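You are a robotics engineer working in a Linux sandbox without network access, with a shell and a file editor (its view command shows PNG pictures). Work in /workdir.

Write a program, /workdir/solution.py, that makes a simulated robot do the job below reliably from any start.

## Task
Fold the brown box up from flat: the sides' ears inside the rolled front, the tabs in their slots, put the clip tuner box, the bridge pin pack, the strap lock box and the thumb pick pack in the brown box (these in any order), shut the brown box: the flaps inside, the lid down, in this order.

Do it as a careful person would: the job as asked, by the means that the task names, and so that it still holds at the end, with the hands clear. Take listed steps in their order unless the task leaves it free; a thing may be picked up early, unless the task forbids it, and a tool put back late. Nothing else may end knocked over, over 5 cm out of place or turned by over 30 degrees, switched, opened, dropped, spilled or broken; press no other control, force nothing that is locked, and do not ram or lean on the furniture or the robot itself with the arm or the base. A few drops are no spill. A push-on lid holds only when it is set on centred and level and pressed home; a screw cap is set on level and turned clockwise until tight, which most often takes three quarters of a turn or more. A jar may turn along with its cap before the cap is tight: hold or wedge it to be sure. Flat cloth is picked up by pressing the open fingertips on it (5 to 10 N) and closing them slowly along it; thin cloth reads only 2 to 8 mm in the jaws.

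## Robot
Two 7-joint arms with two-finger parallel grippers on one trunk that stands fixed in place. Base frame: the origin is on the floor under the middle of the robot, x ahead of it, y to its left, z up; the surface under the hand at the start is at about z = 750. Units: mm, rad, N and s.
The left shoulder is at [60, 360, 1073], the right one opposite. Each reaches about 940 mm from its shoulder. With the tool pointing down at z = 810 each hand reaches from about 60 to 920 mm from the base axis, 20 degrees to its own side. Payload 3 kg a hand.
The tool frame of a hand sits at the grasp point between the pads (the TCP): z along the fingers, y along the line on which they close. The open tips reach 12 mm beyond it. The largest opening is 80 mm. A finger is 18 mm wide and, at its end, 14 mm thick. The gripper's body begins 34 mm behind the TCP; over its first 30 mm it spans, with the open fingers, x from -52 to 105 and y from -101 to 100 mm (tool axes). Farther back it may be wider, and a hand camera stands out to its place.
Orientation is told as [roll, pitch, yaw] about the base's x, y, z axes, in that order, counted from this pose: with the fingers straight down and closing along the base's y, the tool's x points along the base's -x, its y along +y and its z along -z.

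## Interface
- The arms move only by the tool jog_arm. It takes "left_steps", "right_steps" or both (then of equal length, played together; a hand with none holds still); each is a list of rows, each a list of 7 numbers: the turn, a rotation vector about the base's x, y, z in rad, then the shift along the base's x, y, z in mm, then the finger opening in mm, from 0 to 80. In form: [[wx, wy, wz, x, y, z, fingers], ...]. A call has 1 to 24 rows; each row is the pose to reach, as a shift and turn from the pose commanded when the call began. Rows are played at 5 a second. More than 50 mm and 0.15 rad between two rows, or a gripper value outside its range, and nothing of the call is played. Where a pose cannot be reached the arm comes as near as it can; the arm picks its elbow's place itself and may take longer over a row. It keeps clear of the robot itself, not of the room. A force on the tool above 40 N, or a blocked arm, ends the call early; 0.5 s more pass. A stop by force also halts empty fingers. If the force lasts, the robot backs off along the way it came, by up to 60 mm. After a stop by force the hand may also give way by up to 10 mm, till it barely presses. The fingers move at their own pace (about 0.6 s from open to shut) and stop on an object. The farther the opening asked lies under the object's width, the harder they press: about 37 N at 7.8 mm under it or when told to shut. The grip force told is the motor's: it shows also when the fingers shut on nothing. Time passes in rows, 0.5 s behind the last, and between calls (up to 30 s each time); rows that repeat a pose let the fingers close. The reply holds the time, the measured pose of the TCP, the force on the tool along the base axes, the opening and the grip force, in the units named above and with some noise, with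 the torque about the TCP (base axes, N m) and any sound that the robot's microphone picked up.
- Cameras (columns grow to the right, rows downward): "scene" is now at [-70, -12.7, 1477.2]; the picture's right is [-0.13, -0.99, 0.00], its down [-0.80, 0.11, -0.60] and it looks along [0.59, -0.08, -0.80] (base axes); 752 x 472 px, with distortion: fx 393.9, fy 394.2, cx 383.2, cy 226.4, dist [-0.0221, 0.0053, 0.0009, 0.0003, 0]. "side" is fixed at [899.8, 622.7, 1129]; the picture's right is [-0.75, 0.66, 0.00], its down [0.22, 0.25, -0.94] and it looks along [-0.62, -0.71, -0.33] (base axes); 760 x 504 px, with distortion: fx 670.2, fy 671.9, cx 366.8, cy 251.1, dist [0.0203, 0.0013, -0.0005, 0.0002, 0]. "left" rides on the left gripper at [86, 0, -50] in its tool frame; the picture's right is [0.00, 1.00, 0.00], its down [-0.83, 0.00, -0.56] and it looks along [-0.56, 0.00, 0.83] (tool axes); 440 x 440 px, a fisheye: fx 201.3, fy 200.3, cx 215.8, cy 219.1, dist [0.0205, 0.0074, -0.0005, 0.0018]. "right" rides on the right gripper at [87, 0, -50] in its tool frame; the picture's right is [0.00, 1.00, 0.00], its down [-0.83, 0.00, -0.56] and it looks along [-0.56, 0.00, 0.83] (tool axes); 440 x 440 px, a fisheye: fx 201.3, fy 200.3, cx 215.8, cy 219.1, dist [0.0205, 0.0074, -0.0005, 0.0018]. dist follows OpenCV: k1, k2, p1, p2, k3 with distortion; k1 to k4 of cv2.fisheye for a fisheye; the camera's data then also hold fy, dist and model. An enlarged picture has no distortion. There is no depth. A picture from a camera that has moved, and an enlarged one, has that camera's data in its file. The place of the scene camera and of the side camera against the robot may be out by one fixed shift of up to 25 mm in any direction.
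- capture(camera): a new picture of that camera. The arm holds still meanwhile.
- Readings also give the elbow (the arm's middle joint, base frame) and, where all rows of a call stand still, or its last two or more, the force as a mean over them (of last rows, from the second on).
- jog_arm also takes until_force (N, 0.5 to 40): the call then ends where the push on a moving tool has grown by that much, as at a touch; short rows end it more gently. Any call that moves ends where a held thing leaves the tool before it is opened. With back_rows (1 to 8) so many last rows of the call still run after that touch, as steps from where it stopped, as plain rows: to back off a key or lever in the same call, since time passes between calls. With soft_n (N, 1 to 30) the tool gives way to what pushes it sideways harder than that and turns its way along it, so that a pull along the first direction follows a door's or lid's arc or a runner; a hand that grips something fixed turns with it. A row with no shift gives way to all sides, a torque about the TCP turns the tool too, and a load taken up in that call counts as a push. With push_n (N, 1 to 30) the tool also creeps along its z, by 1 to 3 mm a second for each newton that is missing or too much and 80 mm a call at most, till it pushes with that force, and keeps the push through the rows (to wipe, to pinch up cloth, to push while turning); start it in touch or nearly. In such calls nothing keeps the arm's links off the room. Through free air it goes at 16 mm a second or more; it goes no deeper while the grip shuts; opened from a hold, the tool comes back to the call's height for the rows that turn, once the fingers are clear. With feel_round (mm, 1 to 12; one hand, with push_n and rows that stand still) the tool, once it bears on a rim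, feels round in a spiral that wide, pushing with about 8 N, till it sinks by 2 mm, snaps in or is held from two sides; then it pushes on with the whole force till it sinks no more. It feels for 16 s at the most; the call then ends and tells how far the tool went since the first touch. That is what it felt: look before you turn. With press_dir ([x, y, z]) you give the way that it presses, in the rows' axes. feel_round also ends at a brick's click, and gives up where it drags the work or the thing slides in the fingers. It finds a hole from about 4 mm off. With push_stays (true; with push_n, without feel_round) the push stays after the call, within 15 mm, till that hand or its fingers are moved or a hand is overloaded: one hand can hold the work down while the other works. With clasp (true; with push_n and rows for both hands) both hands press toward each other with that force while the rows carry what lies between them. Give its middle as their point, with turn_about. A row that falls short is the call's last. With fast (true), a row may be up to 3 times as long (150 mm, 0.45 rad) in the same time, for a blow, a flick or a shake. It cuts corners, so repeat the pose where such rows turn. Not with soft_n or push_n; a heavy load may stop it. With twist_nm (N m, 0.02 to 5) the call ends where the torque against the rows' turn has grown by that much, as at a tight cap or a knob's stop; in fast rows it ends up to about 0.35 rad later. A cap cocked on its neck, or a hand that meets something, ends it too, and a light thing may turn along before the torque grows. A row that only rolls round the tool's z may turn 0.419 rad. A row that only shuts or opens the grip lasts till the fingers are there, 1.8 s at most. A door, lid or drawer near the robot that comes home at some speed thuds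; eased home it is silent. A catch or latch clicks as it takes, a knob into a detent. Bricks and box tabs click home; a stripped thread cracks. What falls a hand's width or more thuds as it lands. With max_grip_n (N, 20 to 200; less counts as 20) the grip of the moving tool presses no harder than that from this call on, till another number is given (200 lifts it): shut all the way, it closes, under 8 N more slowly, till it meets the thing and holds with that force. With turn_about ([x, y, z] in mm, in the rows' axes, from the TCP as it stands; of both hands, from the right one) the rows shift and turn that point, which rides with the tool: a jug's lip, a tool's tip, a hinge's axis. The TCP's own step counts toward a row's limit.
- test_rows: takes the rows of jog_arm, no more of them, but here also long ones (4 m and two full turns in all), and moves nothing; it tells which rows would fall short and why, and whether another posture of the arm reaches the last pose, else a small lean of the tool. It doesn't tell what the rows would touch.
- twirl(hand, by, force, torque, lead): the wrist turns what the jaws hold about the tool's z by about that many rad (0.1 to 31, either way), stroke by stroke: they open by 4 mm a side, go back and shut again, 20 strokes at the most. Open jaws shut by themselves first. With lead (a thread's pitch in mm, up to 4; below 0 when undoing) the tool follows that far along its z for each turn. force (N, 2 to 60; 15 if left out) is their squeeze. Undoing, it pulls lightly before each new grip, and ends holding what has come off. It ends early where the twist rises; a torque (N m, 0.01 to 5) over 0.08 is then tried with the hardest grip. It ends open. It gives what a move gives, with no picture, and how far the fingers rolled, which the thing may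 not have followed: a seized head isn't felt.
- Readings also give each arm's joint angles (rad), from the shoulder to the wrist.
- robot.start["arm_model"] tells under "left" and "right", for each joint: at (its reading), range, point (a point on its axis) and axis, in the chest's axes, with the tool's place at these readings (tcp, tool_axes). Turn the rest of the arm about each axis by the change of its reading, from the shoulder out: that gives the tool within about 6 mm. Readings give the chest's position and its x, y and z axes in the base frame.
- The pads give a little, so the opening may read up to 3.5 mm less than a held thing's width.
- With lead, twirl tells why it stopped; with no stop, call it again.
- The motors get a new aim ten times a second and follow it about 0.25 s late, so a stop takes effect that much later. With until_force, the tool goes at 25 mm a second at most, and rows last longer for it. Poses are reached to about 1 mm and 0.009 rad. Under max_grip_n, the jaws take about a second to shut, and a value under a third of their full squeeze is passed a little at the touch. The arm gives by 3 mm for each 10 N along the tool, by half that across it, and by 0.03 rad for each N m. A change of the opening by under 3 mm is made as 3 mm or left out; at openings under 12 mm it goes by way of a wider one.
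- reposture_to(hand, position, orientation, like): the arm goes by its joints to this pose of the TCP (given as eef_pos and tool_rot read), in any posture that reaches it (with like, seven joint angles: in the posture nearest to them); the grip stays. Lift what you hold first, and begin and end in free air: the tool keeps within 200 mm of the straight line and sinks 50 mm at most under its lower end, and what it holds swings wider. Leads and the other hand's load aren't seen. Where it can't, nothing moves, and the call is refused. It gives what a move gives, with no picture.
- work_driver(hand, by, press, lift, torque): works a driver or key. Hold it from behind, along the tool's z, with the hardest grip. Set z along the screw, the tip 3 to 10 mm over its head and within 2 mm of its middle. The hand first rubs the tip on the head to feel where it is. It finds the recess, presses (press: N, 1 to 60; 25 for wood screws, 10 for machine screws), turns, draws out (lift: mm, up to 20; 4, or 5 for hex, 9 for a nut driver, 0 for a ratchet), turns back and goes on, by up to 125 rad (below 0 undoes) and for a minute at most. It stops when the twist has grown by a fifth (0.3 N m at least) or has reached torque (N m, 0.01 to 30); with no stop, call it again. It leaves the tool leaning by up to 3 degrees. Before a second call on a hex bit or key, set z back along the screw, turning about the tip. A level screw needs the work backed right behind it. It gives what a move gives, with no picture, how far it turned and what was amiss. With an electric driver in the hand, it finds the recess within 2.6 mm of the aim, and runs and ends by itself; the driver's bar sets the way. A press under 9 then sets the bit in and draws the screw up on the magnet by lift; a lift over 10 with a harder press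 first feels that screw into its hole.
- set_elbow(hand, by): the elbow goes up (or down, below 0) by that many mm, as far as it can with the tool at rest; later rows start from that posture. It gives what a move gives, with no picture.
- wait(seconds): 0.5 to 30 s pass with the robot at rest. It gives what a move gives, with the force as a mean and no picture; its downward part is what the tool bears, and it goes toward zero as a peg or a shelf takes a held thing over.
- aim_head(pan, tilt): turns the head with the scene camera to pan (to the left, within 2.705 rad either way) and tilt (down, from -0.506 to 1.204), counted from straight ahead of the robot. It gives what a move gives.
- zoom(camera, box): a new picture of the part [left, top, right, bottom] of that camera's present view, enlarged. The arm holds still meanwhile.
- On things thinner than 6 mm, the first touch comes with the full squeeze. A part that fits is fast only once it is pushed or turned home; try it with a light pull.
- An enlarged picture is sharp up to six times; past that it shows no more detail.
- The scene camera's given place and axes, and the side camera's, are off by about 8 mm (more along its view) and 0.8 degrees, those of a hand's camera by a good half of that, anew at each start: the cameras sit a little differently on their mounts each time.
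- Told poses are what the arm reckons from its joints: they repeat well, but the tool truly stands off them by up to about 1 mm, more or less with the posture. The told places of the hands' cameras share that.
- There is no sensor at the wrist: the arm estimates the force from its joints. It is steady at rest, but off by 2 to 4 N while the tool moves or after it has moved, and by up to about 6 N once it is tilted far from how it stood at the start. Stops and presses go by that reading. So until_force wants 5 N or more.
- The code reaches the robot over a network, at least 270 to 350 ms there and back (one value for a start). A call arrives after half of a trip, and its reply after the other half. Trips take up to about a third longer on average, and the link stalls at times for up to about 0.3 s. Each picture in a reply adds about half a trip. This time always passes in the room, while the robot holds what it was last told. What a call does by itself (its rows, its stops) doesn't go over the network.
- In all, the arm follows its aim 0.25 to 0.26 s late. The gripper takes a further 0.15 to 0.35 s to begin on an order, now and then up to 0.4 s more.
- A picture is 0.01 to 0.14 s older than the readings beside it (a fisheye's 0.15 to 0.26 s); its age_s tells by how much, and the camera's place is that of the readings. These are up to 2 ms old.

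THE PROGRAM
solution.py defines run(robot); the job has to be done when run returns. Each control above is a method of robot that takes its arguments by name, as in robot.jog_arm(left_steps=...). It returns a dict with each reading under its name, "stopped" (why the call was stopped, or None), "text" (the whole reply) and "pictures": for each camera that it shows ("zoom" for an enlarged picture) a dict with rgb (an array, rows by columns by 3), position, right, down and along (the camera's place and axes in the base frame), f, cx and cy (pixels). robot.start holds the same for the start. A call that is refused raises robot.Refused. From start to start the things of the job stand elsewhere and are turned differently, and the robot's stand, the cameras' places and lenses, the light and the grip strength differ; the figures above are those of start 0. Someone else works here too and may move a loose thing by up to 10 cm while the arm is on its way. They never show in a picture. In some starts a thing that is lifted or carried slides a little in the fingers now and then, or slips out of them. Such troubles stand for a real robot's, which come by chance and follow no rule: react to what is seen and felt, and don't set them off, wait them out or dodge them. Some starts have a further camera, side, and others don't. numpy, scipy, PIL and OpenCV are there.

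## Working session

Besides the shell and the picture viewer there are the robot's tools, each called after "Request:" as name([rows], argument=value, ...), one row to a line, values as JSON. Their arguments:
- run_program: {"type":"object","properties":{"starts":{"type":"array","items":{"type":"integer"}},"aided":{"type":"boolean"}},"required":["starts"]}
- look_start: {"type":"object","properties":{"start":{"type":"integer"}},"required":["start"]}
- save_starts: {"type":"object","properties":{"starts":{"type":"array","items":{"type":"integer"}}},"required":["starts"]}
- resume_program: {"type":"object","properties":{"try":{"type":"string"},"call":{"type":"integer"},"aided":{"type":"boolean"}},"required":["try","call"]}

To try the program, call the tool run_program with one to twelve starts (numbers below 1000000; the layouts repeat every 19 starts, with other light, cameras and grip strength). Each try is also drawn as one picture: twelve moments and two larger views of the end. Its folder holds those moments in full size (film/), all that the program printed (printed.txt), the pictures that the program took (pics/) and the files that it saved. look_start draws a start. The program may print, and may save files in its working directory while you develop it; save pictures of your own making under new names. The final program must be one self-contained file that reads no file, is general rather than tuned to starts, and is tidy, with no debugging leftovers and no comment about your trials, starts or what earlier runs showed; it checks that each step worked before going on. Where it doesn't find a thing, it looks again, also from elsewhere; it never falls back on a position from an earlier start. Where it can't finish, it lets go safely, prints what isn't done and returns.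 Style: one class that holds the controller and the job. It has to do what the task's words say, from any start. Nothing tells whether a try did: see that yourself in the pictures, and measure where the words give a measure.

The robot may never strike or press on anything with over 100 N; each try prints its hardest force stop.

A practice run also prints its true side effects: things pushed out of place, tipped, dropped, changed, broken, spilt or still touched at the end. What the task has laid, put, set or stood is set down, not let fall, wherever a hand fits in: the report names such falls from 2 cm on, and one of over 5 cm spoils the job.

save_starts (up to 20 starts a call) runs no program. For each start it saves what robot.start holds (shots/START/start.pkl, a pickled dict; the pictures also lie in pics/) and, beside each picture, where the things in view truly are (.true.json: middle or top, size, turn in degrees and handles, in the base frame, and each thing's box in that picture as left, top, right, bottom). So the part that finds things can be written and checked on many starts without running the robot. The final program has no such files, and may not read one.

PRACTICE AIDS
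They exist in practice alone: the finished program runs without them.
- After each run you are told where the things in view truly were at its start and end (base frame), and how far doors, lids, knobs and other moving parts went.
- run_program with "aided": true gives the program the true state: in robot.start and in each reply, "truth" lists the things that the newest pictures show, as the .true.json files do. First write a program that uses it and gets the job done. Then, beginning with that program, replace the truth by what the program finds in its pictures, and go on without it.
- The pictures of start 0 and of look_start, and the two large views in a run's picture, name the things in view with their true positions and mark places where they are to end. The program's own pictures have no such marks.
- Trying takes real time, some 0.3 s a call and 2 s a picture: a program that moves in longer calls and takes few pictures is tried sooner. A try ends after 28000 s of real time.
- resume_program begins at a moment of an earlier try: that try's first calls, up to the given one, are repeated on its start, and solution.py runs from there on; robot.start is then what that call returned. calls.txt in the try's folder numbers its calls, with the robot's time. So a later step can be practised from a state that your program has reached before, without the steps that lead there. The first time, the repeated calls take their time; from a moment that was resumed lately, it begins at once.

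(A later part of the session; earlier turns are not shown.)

View /workdir/runs/063_start2/film.png

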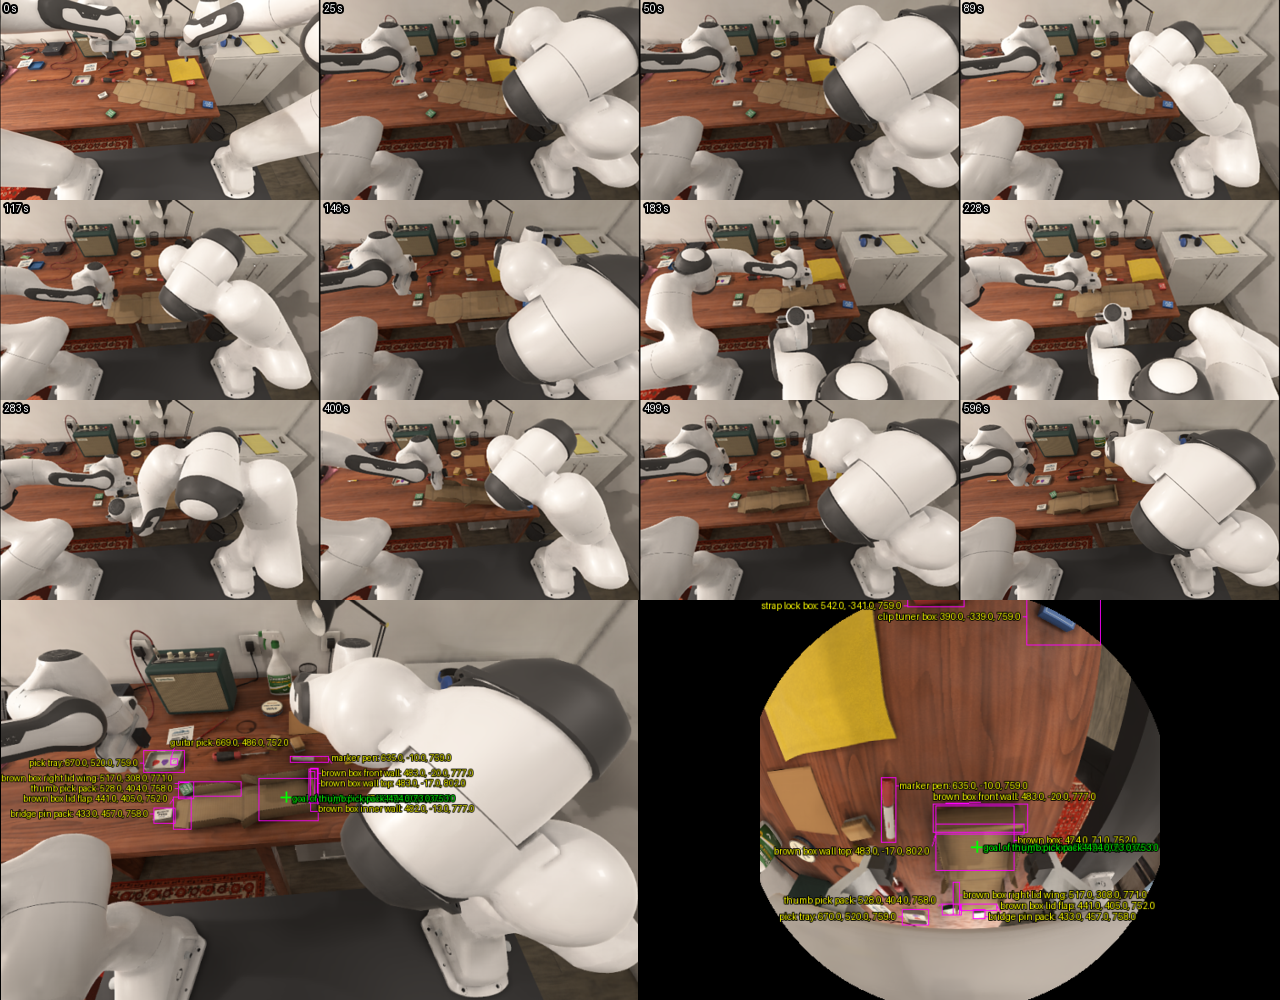

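```bash
cd /workdir/fin; ls; wc -l *.py; cat geo.py
```

```text
P.py
dev.py
geo.py
job.py
kb.py
kc.py
kd.py
ksim.py
mk.sh
old
pose.py
see.py
show.py
t3.py
t5.py
t6.py
x1.py
  1307 P.py
   155 dev.py
    96 geo.py
   677 job.py
    42 kb.py
    28 kc.py
    26 kd.py
   101 ksim.py
   226 pose.py
   308 see.py
    30 show.py
    23 t3.py
     9 t5.py
    31 t6.py
    21 x1.py
  3080 total
"""Folds a mailer box up from flat, packs four small goods into it and shuts it.

Box frame: origin under the middle of the box's floor, +y toward the lid, +x away from
the robot ("far"), z up from the bench.  Lengths are in mm, angles in degrees.
A pose is (position of the TCP, tool axes, finger opening).
"""
from contextlib import suppress
from functools import partial

import cv2
import numpy as np
from scipy.spatial.transform import Rotation

LEFT, RIGHT = HANDS = ('left', 'right')
FAR, BACK, NEAR, FRONT = 0, 90, 180, -90        # bearings in the box frame
DOWN = np.diag([-1., 1., -1.])                  # tool axes with the fingers straight down
UP = np.array([0., 0., 1.])

# The blank: hinge lines, panel depths and half the thickness of the board.
SIDE_X, WING_X, EAR_Y = 68.6, 64.5, 88.2
FRONT_Y, TOP_Y, INNER_Y, BACK_Y, LID_Y, FLAP_Y = -91.7, -141.6, -148.5, 91.7, 141.6, 314.5
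SIDE_D, WING_D, HALF = 49.4, 40.5, 1.4

BENCH_Z = 750
SHOULDER = {LEFT: (60, 360), RIGHT: (60, -360)}
# Joint angles with both elbows swung to the left, so that the wrists can lean every way.
POSTURE = {LEFT: [-1.82, 1.05, 1.79, 2.63, -1.12, 1.22, -.77], RIGHT: [-1, -.8, 1.36, 2.58, .96, 1.04, -1.9]}
HOOKING_X = 92                                  # box to bench's edge while the near side overhangs

# name: (length, width, height), colour against white, size along y in the box, place in the box
GOODS = {
    'clip tuner box': ((62, 45, 18), (-.24, -.31), 45, (-22.5, -31.5)),
    'bridge pin pack': ((55, 36, 16), (0, .02), 55, (35.5, -26.5)),
    'thumb pick pack': ((50, 40, 17), (-.22, .12), 50, (-33, 36.5)),
    'strap lock box': ((56, 42, 18), (.48, .02), 42, (25, 42)),
}

# Colours as log ratios (red/green, green/blue), and how far each camera may sit off its told place.
WOOD, GLARE_FROM_WOOD, CARD_FROM_WOOD, WHITE_FROM_CARD = (.46, .31), (-.15, -.17), (-.28, -.02), (-.15, -.26)
CAMERA_ERROR = {'scene': np.array([16, 16, 18, .8, .8, .8]),
                LEFT: np.array([4, 4, 7, .5, .5, .5]), RIGHT: np.array([4, 4, 7, .5, .5, .5])}


def mirrored(half):
    return half + [(-x, y) for x, y in half[::-1]]


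# name: (parent, point on the hinge, hinge axis, outline when flat)
PANELS = {
    'floor': (None, (0, 0), (1, 0), mirrored([(SIDE_X, FRONT_Y), (SIDE_X, BACK_Y)])),
    'front': ('floor', (0, FRONT_Y), (-1, 0), mirrored([(69, TOP_Y), (69, FRONT_Y)])),
    'top': ('front', (0, TOP_Y), (-1, 0), mirrored([(67, INNER_Y), (67, TOP_Y)])),
    'inner': ('top', (0, INNER_Y), (-1, 0), mirrored(
        [(20, -197), (22, -200.5), (53, -200.5), (55, -197), (63, -197), (66, INNER_Y)])),
    'back': ('floor', (0, BACK_Y), (1, 0), mirrored([(68, BACK_Y), (68, LID_Y)])),
    'lid': ('back', (0, LID_Y), (1, 0), mirrored([(WING_X, LID_Y), (WING_X, FLAP_Y)])),
    'flap': ('lid', (0, FLAP_Y), (1, 0), mirrored([(59, FLAP_Y), (47.5, 356)])),
}
for name, g in (('far', 1), ('near', -1)):
    PANELS[name + ' side'] = ('floor', (g * SIDE_X, 0), (0, -g), [
        (g * x, y) for x, y in ((SIDE_X, -88), (118, -88), (118, 88), (SIDE_X, 88))])
    PANELS[name + ' wing'] = ('lid', (g * WING_X, 0), (0, -g), [
        (g * x, y) for x, y in ((WING_X, 147.6), (73, 149.6), (82, 155.6), (89.6, 164.2), (98, 178),
                                (105.4, 193.6), (105.4, 291.2), (WING_X, 307.8))])
    for end, f, tip in ((' front ear', -1, 149), (' back ear', 1, 145.5)):
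        PANELS[name + end] = (name + ' side', (0, f * EAR_Y), (f, 0), [
            (g * x, f * y) for x, y in ((71.5, EAR_Y), (116.5, EAR_Y), (116.5, tip - 20),
                                        (106.5, tip), (71.5, tip))])


def vec(*values):
    return np.array(values, float)


def cos_sin(angle):
    return np.cos(np.radians(angle)), np.sin(np.radians(angle))


def rot(rotvec):
    return cv2.Rodrigues(np.asarray(rotvec, float))[0]


def rotvec(matrix):
    return Rotation.from_matrix(matrix).as_rotvec()


def rx(angle):
    return rot((np.radians(angle), 0, 0))


def ry(angle):
    return rot((0, np.radians(angle), 0))


def rz(angle):
    return rot((0, 0, np.radians(angle)))
```

```bash
cd /workdir/fin; cat pose.py
```

```text
# ---------------------------------------------------------------- poses of a hand

def tool(yaw=0, lean=0, toward=0):
    """Tool axes: fingers down and turned by yaw, the hand's body then leaned toward a bearing."""
    return rz(toward) @ ry(lean) @ rz(yaw - toward) @ DOWN


def facing(out, lean):
    """Tool axes with the camera and the lean toward a bearing, and the fingers spread across it."""
    return tool(out + 180, lean, out)


def yaw_and_lean(hand, axes):
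    """Tool axes as a yaw within the wrist's range and a lean as a rotation vector."""
    axis = np.cross(-UP, axes[:, 2])
    lean = axis * np.arctan2(np.linalg.norm(axis), -axes[2, 2]) / (np.linalg.norm(axis) + 1e-12)
    upright, lowest = rot(-lean) @ axes @ DOWN, -115 if hand == RIGHT else -255
    return (np.degrees(np.arctan2(upright[1, 0], upright[0, 0])) - lowest) % 360 + lowest, lean


def at(point, axes, spot, opening):
    """The pose that puts a spot of the tool at a point."""
    return vec(*point) - axes @ spot, axes, opening


def tips(x, y, out, lean, opening, z):
    """The pose with the fingertips over a point and their lowest edge at height z."""
    return at((x, y, z + 7 * cos_sin(lean)[1]), facing(out, lean), (0, 0, 12), opening)


def pressing(pin):
    """Poses that pin board to the bench with about 20 N; pin gives the pose for a height."""
    return [pin(2 * HALF + z) for z in (12, 4, 1, -3.6, -7.2, -7.2)]


def against(hinge, out, angle, depth, lean, opening, overlap=14, bite=3.5, floor=1.5, flip=False):
    """The pose with the fingers' sides on the outer face of a panel that rises at an angle.

    The tips reach past the panel's edge by overlap, press in by bite and stay above floor.
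    With flip, the camera is on the panel's side of the hand.
    """
    outward, (c, s), (cl, sl) = vec(*cos_sin(out), 0), cos_sin(angle), cos_sin(lean)
    along, normal = c * outward + s * UP, s * outward - c * UP
    finger, across = sl * outward + cl * UP, cl * outward - sl * UP
    if angle < 90 - lean:
        point = hinge + depth * along + HALF * normal - overlap * finger - bite * outward / cl
    else:
        point = hinge + (depth - overlap) * along + (HALF - bite + max(0, -15 * across @ normal)) * normal
    point = point + finger * max(0, floor - (point + 16 * across)[2]) / cl
    return at(point, tool(out if flip else out + 180, lean, out), (8.8 if flip else -8.8, 0, 12), opening)


def shifted(pose, x=0, y=0, z=0):
    return pose[0] + (x, y, z), *pose[1:]


def opened(pose, opening):
    return *pose[:2], opening


def hinged(pose, y, angle, z=HALF):
    """The pose turned about a hinge that runs along x."""
    return (0, y, z) + rx(angle) @ (pose[0] - (0, y, z)), rx(angle) @ pose[1], pose[2]


def in_base(frame, pose):
    return to_base(frame, pose[0]), rz(frame['yaw']) @ pose[1], pose[2]


def in_frame(frame, pose):
    return to_frame(frame, pose[0]), rz(-frame['yaw']) @ pose[1], pose[2]


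def arc(first, last, step=13):
    return np.linspace(first, last, int(np.ceil(abs(last - first) / step)) + 1)


FRONT_GRIP = vec(0, -88.3, 32), tool(), 0
SIDE_GRIP = vec(69.5, -60, 40), facing(FRONT, 30), 0


def roomy(hand, frame, pose):
    """The pose, moved away from the robot if the arm would be cramped there."""
    x, y, _ = to_frame(frame, (*SHOULDER[hand], 0)) - pose[0]
    return shifted(pose, max(0, x + np.sqrt(max(0, 340 ** 2 - y ** 2))))


def home(hand, frame):
    """The pose from which a hand looks at the box from its own end."""
    if hand == RIGHT:
        return roomy(hand, frame, tips(40, -190, FRONT, 0, 80, 180))
    return roomy(hand, frame, tips(40, 390 - 2 * max(0, reach_to(hand, frame, 40, 390) - 730), BACK, 0, 80, 180))


def waypoint(hand, frame, pose):
    """An upright pose between a hand's home and a pose, clear of the other hand's way."""
    (x, y, z), axes, opening = pose
    if hand == RIGHT:
        x, y = .6 * vec(x, y) + .4 * home(hand, frame)[0][:2]
    else:
        x, y = x + 25 * np.sign(x), min(y + 170, home(hand, frame)[0][1])
    return roomy(hand, frame, (vec(x, y, max(z, 120) + 20), tool(yaw_and_lean(hand, axes)[0]), opening))


def on_flap(pose, flap, lid):
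    """A pose on the flat flap, carried along as the flap folds and the lid rises."""
    return hinged(hinged(hinged(pose, FLAP_Y, flap), LID_Y, .35 * lid), BACK_Y, .65 * lid)


def flap_grip(opening=0, back=0):
    return vec(0, FLAP_Y + 27 + back, HALF), rx(-90) @ tool(), opening


def on_lid(angle, distance, out=0):
    """A point of the lid, at a distance from its hinge, when it has swung up by an angle."""
    wall, along = vec(0, *cos_sin(min(90, .68 * angle))), vec(0, *cos_sin(angle))
    return (0, BACK_Y, HALF) + (LID_Y - BACK_Y) * wall + distance * along + out * vec(0, along[2], -along[1])


# ---------------------------------------------------------------- room on the bench

def frame_at(frame, x, y, yaw=0):
    x, y, _ = to_base(frame, (x, y, 0))
    return {'x': x, 'y': y, 'yaw': frame['yaw'] + yaw}


def place_in(frame, other):
    """Where one frame lies in another: x, y and yaw."""
    return *to_frame(frame, (other['x'], other['y'], 0))[:2], other['yaw'] - frame['yaw']


def reach_to(hand, frame, x=0, y=0):
    return np.linalg.norm(to_base(frame, (x, y, 0))[:2] - SHOULDER[hand])


def swept(frames):
    """Points of the flat blank at each of its places."""
    outline = np.concatenate([points[::2, 0] for points in BORDERS.values()])
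    return np.concatenate([to_base(frame, outline) for frame in frames])


def with_room(frame):
    """Places of the blank that together cover the room which the fingers need round it."""
    return [frame_at(frame, x, y) for x in (-25, 0, 25) for y in (-25, 25)]


def meets(points, frame, length, width):
    """Whether one of the points lies in a rectangle round a frame."""
    return np.any(np.all(np.abs(to_frame(frame, points)[:, :2]) < (length / 2, width / 2), 1))


def beside_blank(hand, side, gap, z):
    """The pose with a fingertip beside the far (side = 1) or near outline of the flat blank."""
    x, y = {(RIGHT, 1): (80.8, -162), (RIGHT, -1): (133.3, -70), (LEFT, 1): (71.3, 336), (LEFT, -1): (120.7, 205)}[hand, side]
    return tips(side * (x + gap), y, FRONT if hand == RIGHT else BACK, 0, 0, z)


def behind_blank(shift, gap, z):
    """The pose with two fingertips on the end of the flat blank from which it is shifted lengthwise."""
    return tips(0, -209.3 - gap, FRONT, 0, 60, z) if shift > 0 else tips(0, 364.8 + gap, BACK, 0, 60, z)


def fingertips(frame, pose):
    place, axes, opening = pose
    ys = opening / 2 + vec(0, 8, 16)
    return to_base(frame, place + vec(*[(x, y, 12) for x in (-9, 9) for y in (*ys, *-ys)]) @ axes.T)


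def slide_plan(box, edge):
    """The blank's places as it is pushed sideways to the edge, and the side to push each end from.

    Friction acts as if at y = 55 with a radius of gyration of 150.
    """
    x, y, yaw = place_in(edge, frame_at(box, 0, 55))
    push = (x - HOOKING_X) / cos_sin(yaw / 2)[0]
    dx, dy = push * vec(*cos_sin(yaw / 2))
    frames = [frame_at(frame_at(edge, x - k * dx, y - k * dy, (1 - k) * yaw), 0, -55) for k in np.linspace(0, 1, 6)]
    twist = np.radians(yaw) * 150 ** 2
    return frames, {RIGHT: 1 if 279 * push + twist > -1400 else -1, LEFT: 1 if 213 * push - twist > -1400 else -1}


def work_place(box, edge):
    """The place near the blank's own at which both hands reach all of its panels."""
    def strain(frame):
        return sum(max(0, excess) ** 2 for excess in (
            reach_to(LEFT, frame, 108, 38) - 750, reach_to(LEFT, frame, 40, 390) - 720, reach_to(RIGHT, frame, 0, 240) - 740,
            325 - reach_to(LEFT, frame, -77, 225), 297 - reach_to(RIGHT, frame, -115, -125), -110 - frame['y']))

    y = place_in(edge, slide_plan(box, edge)[0][-1])[1]
    x = np.clip(465 + to_frame(edge, (0, 0, 0))[0], 105, 165)
    return frame_at(edge, x, y + min(range(-200, 201, 10), key=lambda k: strain(frame_at(edge, x, y + k)) + 2 * abs(k)))


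def needed_lean(hand, place):
    """How far a hand has to lean away from its shoulder to reach a place on the bench."""
    return np.interp(reach_to(hand, place), (235, 315, 760, 840), (28, 0, 0, -20))


def outward_yaw(hand, place):
    return np.degrees(np.arctan2(place['y'] - SHOULDER[hand][1], place['x'] - SHOULDER[hand][0]))


def grip_frame(name, good, yaw, lean=0):
    """A frame on one of the goods, near a yaw, in which the fingers close along y.

    An upright hand takes it by the size that will lie along the box's y, a leaning one by either size.
    """
    (length, width, _), _, across, _ = GOODS[name]
    quarters = min((k for k in range(-6, 7) if lean or (width, length)[k % 2] == across),
                   key=lambda k: abs(good['yaw'] + 90 * k - yaw))
    return {**good, 'yaw': good['yaw'] + 90 * quarters, 'lean': lean, 'across': (width, length)[quarters % 2]}


def over_good(grip, z, opening):
    """In a grip frame, the pose that holds one of the goods at height z."""
    return vec(0, 0, 19 + z), tool(0, grip['lean'], FAR), opening


def finger_room(goods, name):
    """How far the open fingers round one of the goods stay from the others."""
    grip = grip_frame(name, goods[name], 0)
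    fingers = fingertips(grip, over_good(grip, 0, grip['across'] + 14))
    return min([20] + [np.min(np.max(np.abs(to_frame(good, fingers))[:, :2] - vec(*GOODS[other][0][:2]) / 2, 1))
                       for other, good in goods.items() if other != name])
```

```bash
cd /workdir/fin; sed -n 1,330p job.py
```

```text
# ---------------------------------------------------------------- the robot and its job

class BoxPacker:
    """Moves both arms, keeps track of the box and the goods, and does the job step by step."""

    def __init__(self, robot):
        self.robot, self.reading = robot, robot.start
        self.aims = {hand: (*self.measured(hand), self.width(hand)) for hand in HANDS}
        self.errors = {hand: np.zeros(6) for hand in HANDS}
        self.box = self.edge = self.work = None
        self.card, self.goods, self.views = {}, {}, []
        self.clicks = 0

    # ------------------------------------------------------------ moving

    def measured(self, hand):
        turn = Rotation.from_euler('xyz', self.reading[hand + '_tool_rot']).as_matrix()
        return vec(*self.reading[hand + '_eef_pos']), turn @ DOWN

    def width(self, hand):
        return self.reading[hand + '_width']

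    def height(self, hand):
        """Of the fingertips over the bench, with the fingers pointing down."""
        return self.reading[hand + '_eef_pos'][2] - BENCH_Z - 12

    def sync(self, hands):
        for hand in hands:
            self.aims[hand] = *self.measured(hand), self.aims[hand][2]

    def play(self, rows, **options):
        """Plays a list of poses of the base frame for each hand, up to a touch if one is asked for."""
        count = max(map(len, rows.values()))
        while count:
            steps = {}
            for hand, poses in rows.items():
                poses = rows[hand] = poses + poses[-1:] * (count - len(poses))
                place, axes, _ = self.aims[hand]
                steps[hand + '_steps'] = [vec(*rotvec(a @ axes.T), *(p - place), w).tolist() for p, a, w in poses[:24]]
            self.reading = self.robot.jog_arm(**steps, **options)
            self.clicks += (self.reading.get('heard') or '').count('click')
            stop, short = self.reading['stopped'] or '', 'out of reach' in self.reading['text']
            played = min(count, int(stop.split('row ')[1].split()[0]) if 'row ' in stop else 24)
            self.aims.update({hand: poses[played - 1] for hand, poses in rows.items()})
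            if stop or short:
                miss = max(np.linalg.norm(self.aims[hand][0] - self.measured(hand)[0]) for hand in rows)
                self.sync(rows)
                if 'until_force' in options and not short and 'left the tool' not in stop:
                    return
                if stop and 'left the tool' not in stop or short and miss > 12:
                    raise RuntimeError(stop or 'out of reach')
            rows = {hand: poses[played:] or poses[-1:] for hand, poses in rows.items()}
            count -= played

    def rows(self, hand, poses, step, turn):
        """Even rows from a hand's aim through poses of the base frame."""
        rows = [self.aims[hand]]
        for place, axes, opening in poses:
            start, first, _ = rows[-1]
            twist = rotvec(axes @ first.T)
            count = int(np.ceil(max(np.linalg.norm(place - start) / step, np.linalg.norm(twist) / turn, 1e-9)))
            rows += [(start + (place - start) * k, rot(twist * k) @ first, opening)
                     for k in np.arange(1, count + 1) / count]
        return rows[1:]

    def move(self, paths, step=40, frame=None, **options):
        """Moves the hands through poses of the box frame, by at most step mm a row."""
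        self.play({hand: self.rows(hand, [in_base(frame or self.box, pose) for pose in poses], step, .14)
                   for hand, poses in paths.items()}, **options)

    def travel(self, paths, frame=None):
        """Moves the hands quickly through free air, turning each wrist the way that it can go."""
        rows = {hand: [] for hand in paths}
        for hand, poses in paths.items():
            start, (yaw, lean) = self.aims[hand][0], yaw_and_lean(hand, self.aims[hand][1])
            for pose in poses:
                place, axes, opening = in_base(frame or self.box, pose)
                last_yaw, last_lean = yaw_and_lean(hand, axes)
                turn = np.radians(abs(last_yaw - yaw)) + np.linalg.norm(last_lean - lean)
                count = int(np.ceil(max(np.linalg.norm(place - start) / 80, turn / .38, 1e-9)))
                rows[hand] += [(start + (place - start) * k,
                                rot(lean + (last_lean - lean) * k) @ tool(yaw + (last_yaw - yaw) * k), opening)
                               for k in np.arange(1, count + 1) / count]
                if len(poses) > 1:
                    rows[hand].append(rows[hand][-1])
                start, yaw, lean = place, last_yaw, last_lean
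        self.play(rows, fast=True)
        self.sync(paths)

    def aim(self, hand):
        return in_frame(self.box, self.aims[hand])

    def enter(self, left, right):
        """Takes both hands from home to poses over the box, the left one last."""
        self.travel({LEFT: [waypoint(LEFT, self.box, left)], RIGHT: [waypoint(RIGHT, self.box, right), right]})
        self.travel({LEFT: [left]})

    def go_home(self):
        """Takes both hands up and to their ends of the box, the left one first, and resets the elbows."""
        frame = {**self.box, 'yaw': self.edge['yaw']}
        poses = {hand: in_frame(frame, self.aims[hand]) for hand in HANDS}
        above = {hand: shifted(pose, z=max(0, 100 - pose[0][2])) for hand, pose in poses.items()}
        above[LEFT] = roomy(LEFT, frame, above[LEFT])
        away = [hand for hand in HANDS if np.linalg.norm(poses[hand][0] - home(hand, frame)[0]) > 25]
        with suppress(RuntimeError):
            if away:
                ways = {hand: [waypoint(hand, frame, above[hand])] for hand in away}
                self.travel({hand: [above[hand]] + ways[hand] * (hand == LEFT) for hand in away}, frame)
                self.travel({hand: ways[hand] * (hand == RIGHT) + [home(hand, frame)] for hand in away}, frame)
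        for hand in HANDS:
            place, axes, _ = in_base(frame, home(hand, frame))
            drift = np.abs(vec(*self.reading[hand + '_joint angles']) - POSTURE[hand])
            if self.height(hand) < 60:
                raise RuntimeError(f'the {hand} hand does not come free')
            if drift[1] > .15 or drift[2] > .7 or np.linalg.norm(self.aims[hand][0] - place) > 30:
                self.reading = self.robot.reposture_to(
                    hand=hand, position=place.tolist(), like=POSTURE[hand],
                    orientation=Rotation.from_matrix(axes @ DOWN).as_euler('xyz').tolist())
                self.sync([hand])

    def let_go(self):
        """Sets down what is held, opens the fingers and draws both hands back along them."""
        self.sync(HANDS)
        for hand in HANDS:
            with suppress(RuntimeError):
                if self.reading[hand + '_grasp_force'] > 5 and self.width(hand) > 1.5:
                    self.move({hand: [shifted(self.aim(hand), z=min(0, 6 - self.height(hand)))]}, 5, until_force=6)
                    self.move({hand: [opened(self.aim(hand), min(80, self.width(hand) + 12))] * 3})
        for hand in HANDS[::-1]:
            with suppress(RuntimeError):
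                free = shifted(self.aim(hand), -20 * (self.height(hand) < -2))
                self.move({hand: [free, shifted(free, *(-45 * free[1][:, 2]))]}, 15)

    # ------------------------------------------------------------ looking

    def view(self, hand):
        picture = self.robot.capture(camera=hand)['pictures'][hand]
        return corrected(make_view(hand, picture, self.card.get(hand)), self.errors[hand])

    def survey(self):
        """Finds the blank, the bench's edge and the goods, and calibrates the hand cameras."""
        for head in (None, (0, .9), (.45, .85), (-.45, .85)):
            if head:
                self.robot.aim_head(pan=head[0], tilt=head[1])
            scene = make_view('scene', self.robot.capture(camera='scene')['pictures']['scene'])
            box = search_box([scene], {'x': 500, 'y': -50, 'yaw': 0}, 350, 66)
            frame = frame_at(box, 0, 70, -np.clip(box['yaw'], -30, 30))
            self.travel({hand: [roomy(hand, frame, (vec(20, y, 290), tool(), 80))]
                         for hand, y in ((LEFT, 210), (RIGHT, -210))}, frame)
            views = [self.view(hand) for hand in HANDS]
            self.box, _, agreement = fit_box(views, search_box(views, box, 120, 30), ['x', 'y', 'yaw'], HANDS)
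            rise, self.edge = find_edge(views, self.box)
            if agreement < .6 or rise < 30:
                continue
            self.go_home()
            views += [self.view(hand) for hand in HANDS]
            self.box, errors, agreement = fit_box(views, self.box, ['x', 'y', 'yaw'], HANDS, (20, 12, 8, 5, 3, 3))
            if agreement > .75:
                break
        else:
            raise RuntimeError('the flat box was not found')
        self.errors, self.card = errors, {view['camera']: view['colour'] for view in views}
        self.views = [corrected(view, errors[view['camera']]) for view in views]
        self.edge = find_edge(self.views[:2], self.box)[1]
        self.work = work_place(self.box, self.edge)
        for name in GOODS:
            self.spot(name, self.views)

    def look(self, expected):
        """Measures the box's place and the angles of the panels that a step should have folded."""
        self.views = [self.view(hand) for hand in HANDS]
        for reach in (0, 130, 300):
            box = {**self.box, **expected}
            if reach:
                box = search_box(self.views, box, reach, 30)
            box = fit_box(self.views, box, ['x', 'y', 'yaw'], reaches=(20, 12, 8, 5))[0]
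            box = likeliest(self.views, box, [{name: k * angle for name, angle in expected.items()} for k in arc(1, 0, .1)])
            for name, angle in expected.items():
                angles = sorted(arc(angle, min(0, self.box.get(name, 0)), 6), key=lambda a: abs(a - box[name]))
                box = likeliest(self.views, box, [{name: a} for a in angles])
            box, _, agreement = fit_box(self.views, box, ['x', 'y', 'yaw', *expected], reaches=(8, 5, 3, 3))
            if agreement > .6:
                self.box = box
                return
        raise RuntimeError('the box was not found')

    def spot(self, name, views, around=None, reach=300):
        """Notes where one of the goods lies, if a view shows it near a point or below its camera."""
        found = [find_good(view, name, view['position'] if around is None else around, reach) for view in views]
        score, good = max(found, key=lambda pair: pair[0])
        if score > .6:
            self.goods[name] = good
        return score > .6

    def find(self, name):
        """Looks for one of the goods from one place after another."""
        self.go_home()
        if self.spot(name, [self.view(hand) for hand in HANDS]):
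            return
        for hand, y in ((RIGHT, -40), (LEFT, 240), (RIGHT, -330), (LEFT, 520)):
            self.travel({hand: [roomy(hand, self.box, (vec(70, y, 230), tool(), 80))]})
            found = self.spot(name, [self.view(hand)])
            self.go_home()
            if found:
                return
        raise RuntimeError(f'the {name} was not found')

    # ------------------------------------------------------------ doing and checking

    def achieve(self, what, done, step, expected=None, attempts=3):
        """Repeats a step until the cameras show that it is done."""
        for _ in range(attempts):
            if done():
                return
            try:
                step()
                self.go_home()
                self.look(expected or {})
            except (RuntimeError, self.robot.Refused) as trouble:
                print(f'Trouble while trying to {what}: {trouble}')
                self.let_go()
                self.go_home()
                self.look(expected or {})
        if not done():
            raise RuntimeError(f'could not {what}')

    def crease(self, step, expected, share=.6):
        """Repeats a step until its panels stay folded by a share of the expected angles."""
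        def cleared_step():
            self.clear_way()
            step()

        self.achieve('fold the ' + ' and '.join(expected),
                     lambda: all(self.box.get(name, 0) > share * angle for name, angle in expected.items()),
                     cleared_step, expected)

    def run(self):
        jobs = [('folding the box up', self.fold_up), ('packing the goods', self.pack), ('shutting the box', self.shut)]
        try:
            while jobs:
                jobs[0][1]()
                jobs.pop(0)
        except (RuntimeError, self.robot.Refused) as trouble:
            print(f'Not done: {", ".join(name for name, _ in jobs)} ({trouble}).')
            if self.box:
                with suppress(RuntimeError, self.robot.Refused):
                    self.let_go()
                    self.go_home()

    def fold_up(self):
        """Creases each panel far enough to stay, rolls the front over the ears and latches it."""
        self.survey()
        self.achieve("bring the blank to the bench's edge", self.overhangs, self.push_to_edge, attempts=6)
        self.crease(self.hook_near_side, {'near side': 44})
        self.achieve('push the blank back', lambda: place_in(self.box, self.work)[0] < 10, self.push_back)
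        self.crease(partial(self.tilt, 1, SIDE_X, 30, 80, 14, 50, 60), {'far side': 16}, .45)
        self.crease(partial(self.fold, 1, 'side', 55, 0, 95), {'far side': 50})
        self.crease(partial(self.tilt, 1, WING_X, 240, 60, 5, 60, 72), {'far wing': 18}, .45)
        self.crease(partial(self.tilt, -1, WING_X, 225, 60, 5, 58, 62), {'near wing': 18}, .45)
        self.crease(partial(self.fold_pair, 'wing', 240, 20), {'near wing': 88, 'far wing': 88}, .8)
        self.crease(partial(self.fold_pair, 'side', 15, 40), {'near side': 82, 'far side': 82}, .8)
        self.crease(partial(self.fold_ears, -1), {'near front ear': 84, 'far front ear': 84}, .4)
        self.crease(self.tilt_over_front, {'front': 18}, .45)
        self.achieve('roll the front in', lambda: self.clicks and self.box['front'] > 75, self.roll_front,
                     dict.fromkeys(('front', 'top', 'inner', 'near side', 'far side'), 90), 4)
        self.crease(partial(self.fold_ears, 1), {'near back ear': 85, 'far back ear': 85}, .4)
        self.crease(self.fold_flap, {'flap': 62})

    def pack(self):
        for _ in range(8):
            for name in GOODS:
                if name not in self.goods:
                    self.find(name)
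            loose = [name for name in GOODS if not self.packed(name)]
            if not loose:
                return
            name = max(loose, key=partial(finger_room, self.goods))
            self.achieve(f'pack the {name}', partial(self.packed, name), partial(self.put_in, name), attempts=5)
        raise RuntimeError('the goods do not stay in the box')

    def shut(self):
        self.achieve('raise the lid', lambda: self.lid_angle() > 12, self.raise_lid, {'back': 12, 'lid': 13})
        self.achieve('shut the lid', lambda: self.lid_angle() > 172, self.close_lid, {'back': 89, 'lid': 92, 'flap': 88})

    # ------------------------------------------------------------ placing the blank

    def overhangs(self):
        x, _, yaw = place_in(self.edge, self.box)
        return -12 < x - HOOKING_X < 6 and abs(yaw) < 2.5 and abs(place_in(self.box, self.work)[1]) < 35

    def way(self):
        """Points of the bench that the blank or the fingers have yet to pass over."""
        if self.box.get('near side', 0) > 25:
            return swept(with_room(self.box) + with_room(self.work) * ('far side' not in self.box))
        shift = self.shift()
        along = [frame_at(self.box, 0, y) for y in arc(0, shift, 30)]
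        across, sides = slide_plan(along[-1], self.edge)
        return np.vstack([swept(along + across + with_room(self.work)),
                          *[fingertips(along[-1], beside_blank(hand, sides[hand], 8, 0)) for hand in HANDS],
                          *[fingertips(self.box, behind_blank(shift, 8, 0))] * bool(shift)])

    def shift(self):
        """How far the blank has to be pushed lengthwise before it is slid to the edge."""
        shift = place_in(slide_plan(self.box, self.edge)[0][-1], self.work)[1]
        return shift * (abs(shift) > 22 and place_in(self.edge, frame_at(self.box, 0, shift))[0] > 60)

    def skim(self, fingers):
        """Lowers fingertips beside the blank to feel the bench; gives heights just clear of it."""
        self.travel({hand: [finger(50)] for hand, finger in fingers.items()})
        self.move({hand: [finger(z) for z in (15, 5, 2, .5, -1, -2, -2)] for hand, finger in fingers.items()}, 25)
        if any(self.height(hand) > 2.2 for hand in fingers):
            raise RuntimeError('a finger came down on something')
        return {hand: self.height(hand) + 1 if self.height(hand) > -1.3 else 1.4 for hand in fingers}

    def push_to_edge(self):
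        self.clear_way()
        if self.shift():
            self.push_along(self.shift())
        else:
            self.push_sideways()

    def push_sideways(self):
        """Slides and turns the blank with two fingertips far apart on its outline."""
        def finger(hand, gap, z):
            return beside_blank(hand, sides[hand], gap, z)

        frames, sides = slide_plan(self.box, self.edge)
        z = self.skim({hand: partial(finger, hand, 8) for hand in HANDS})
```

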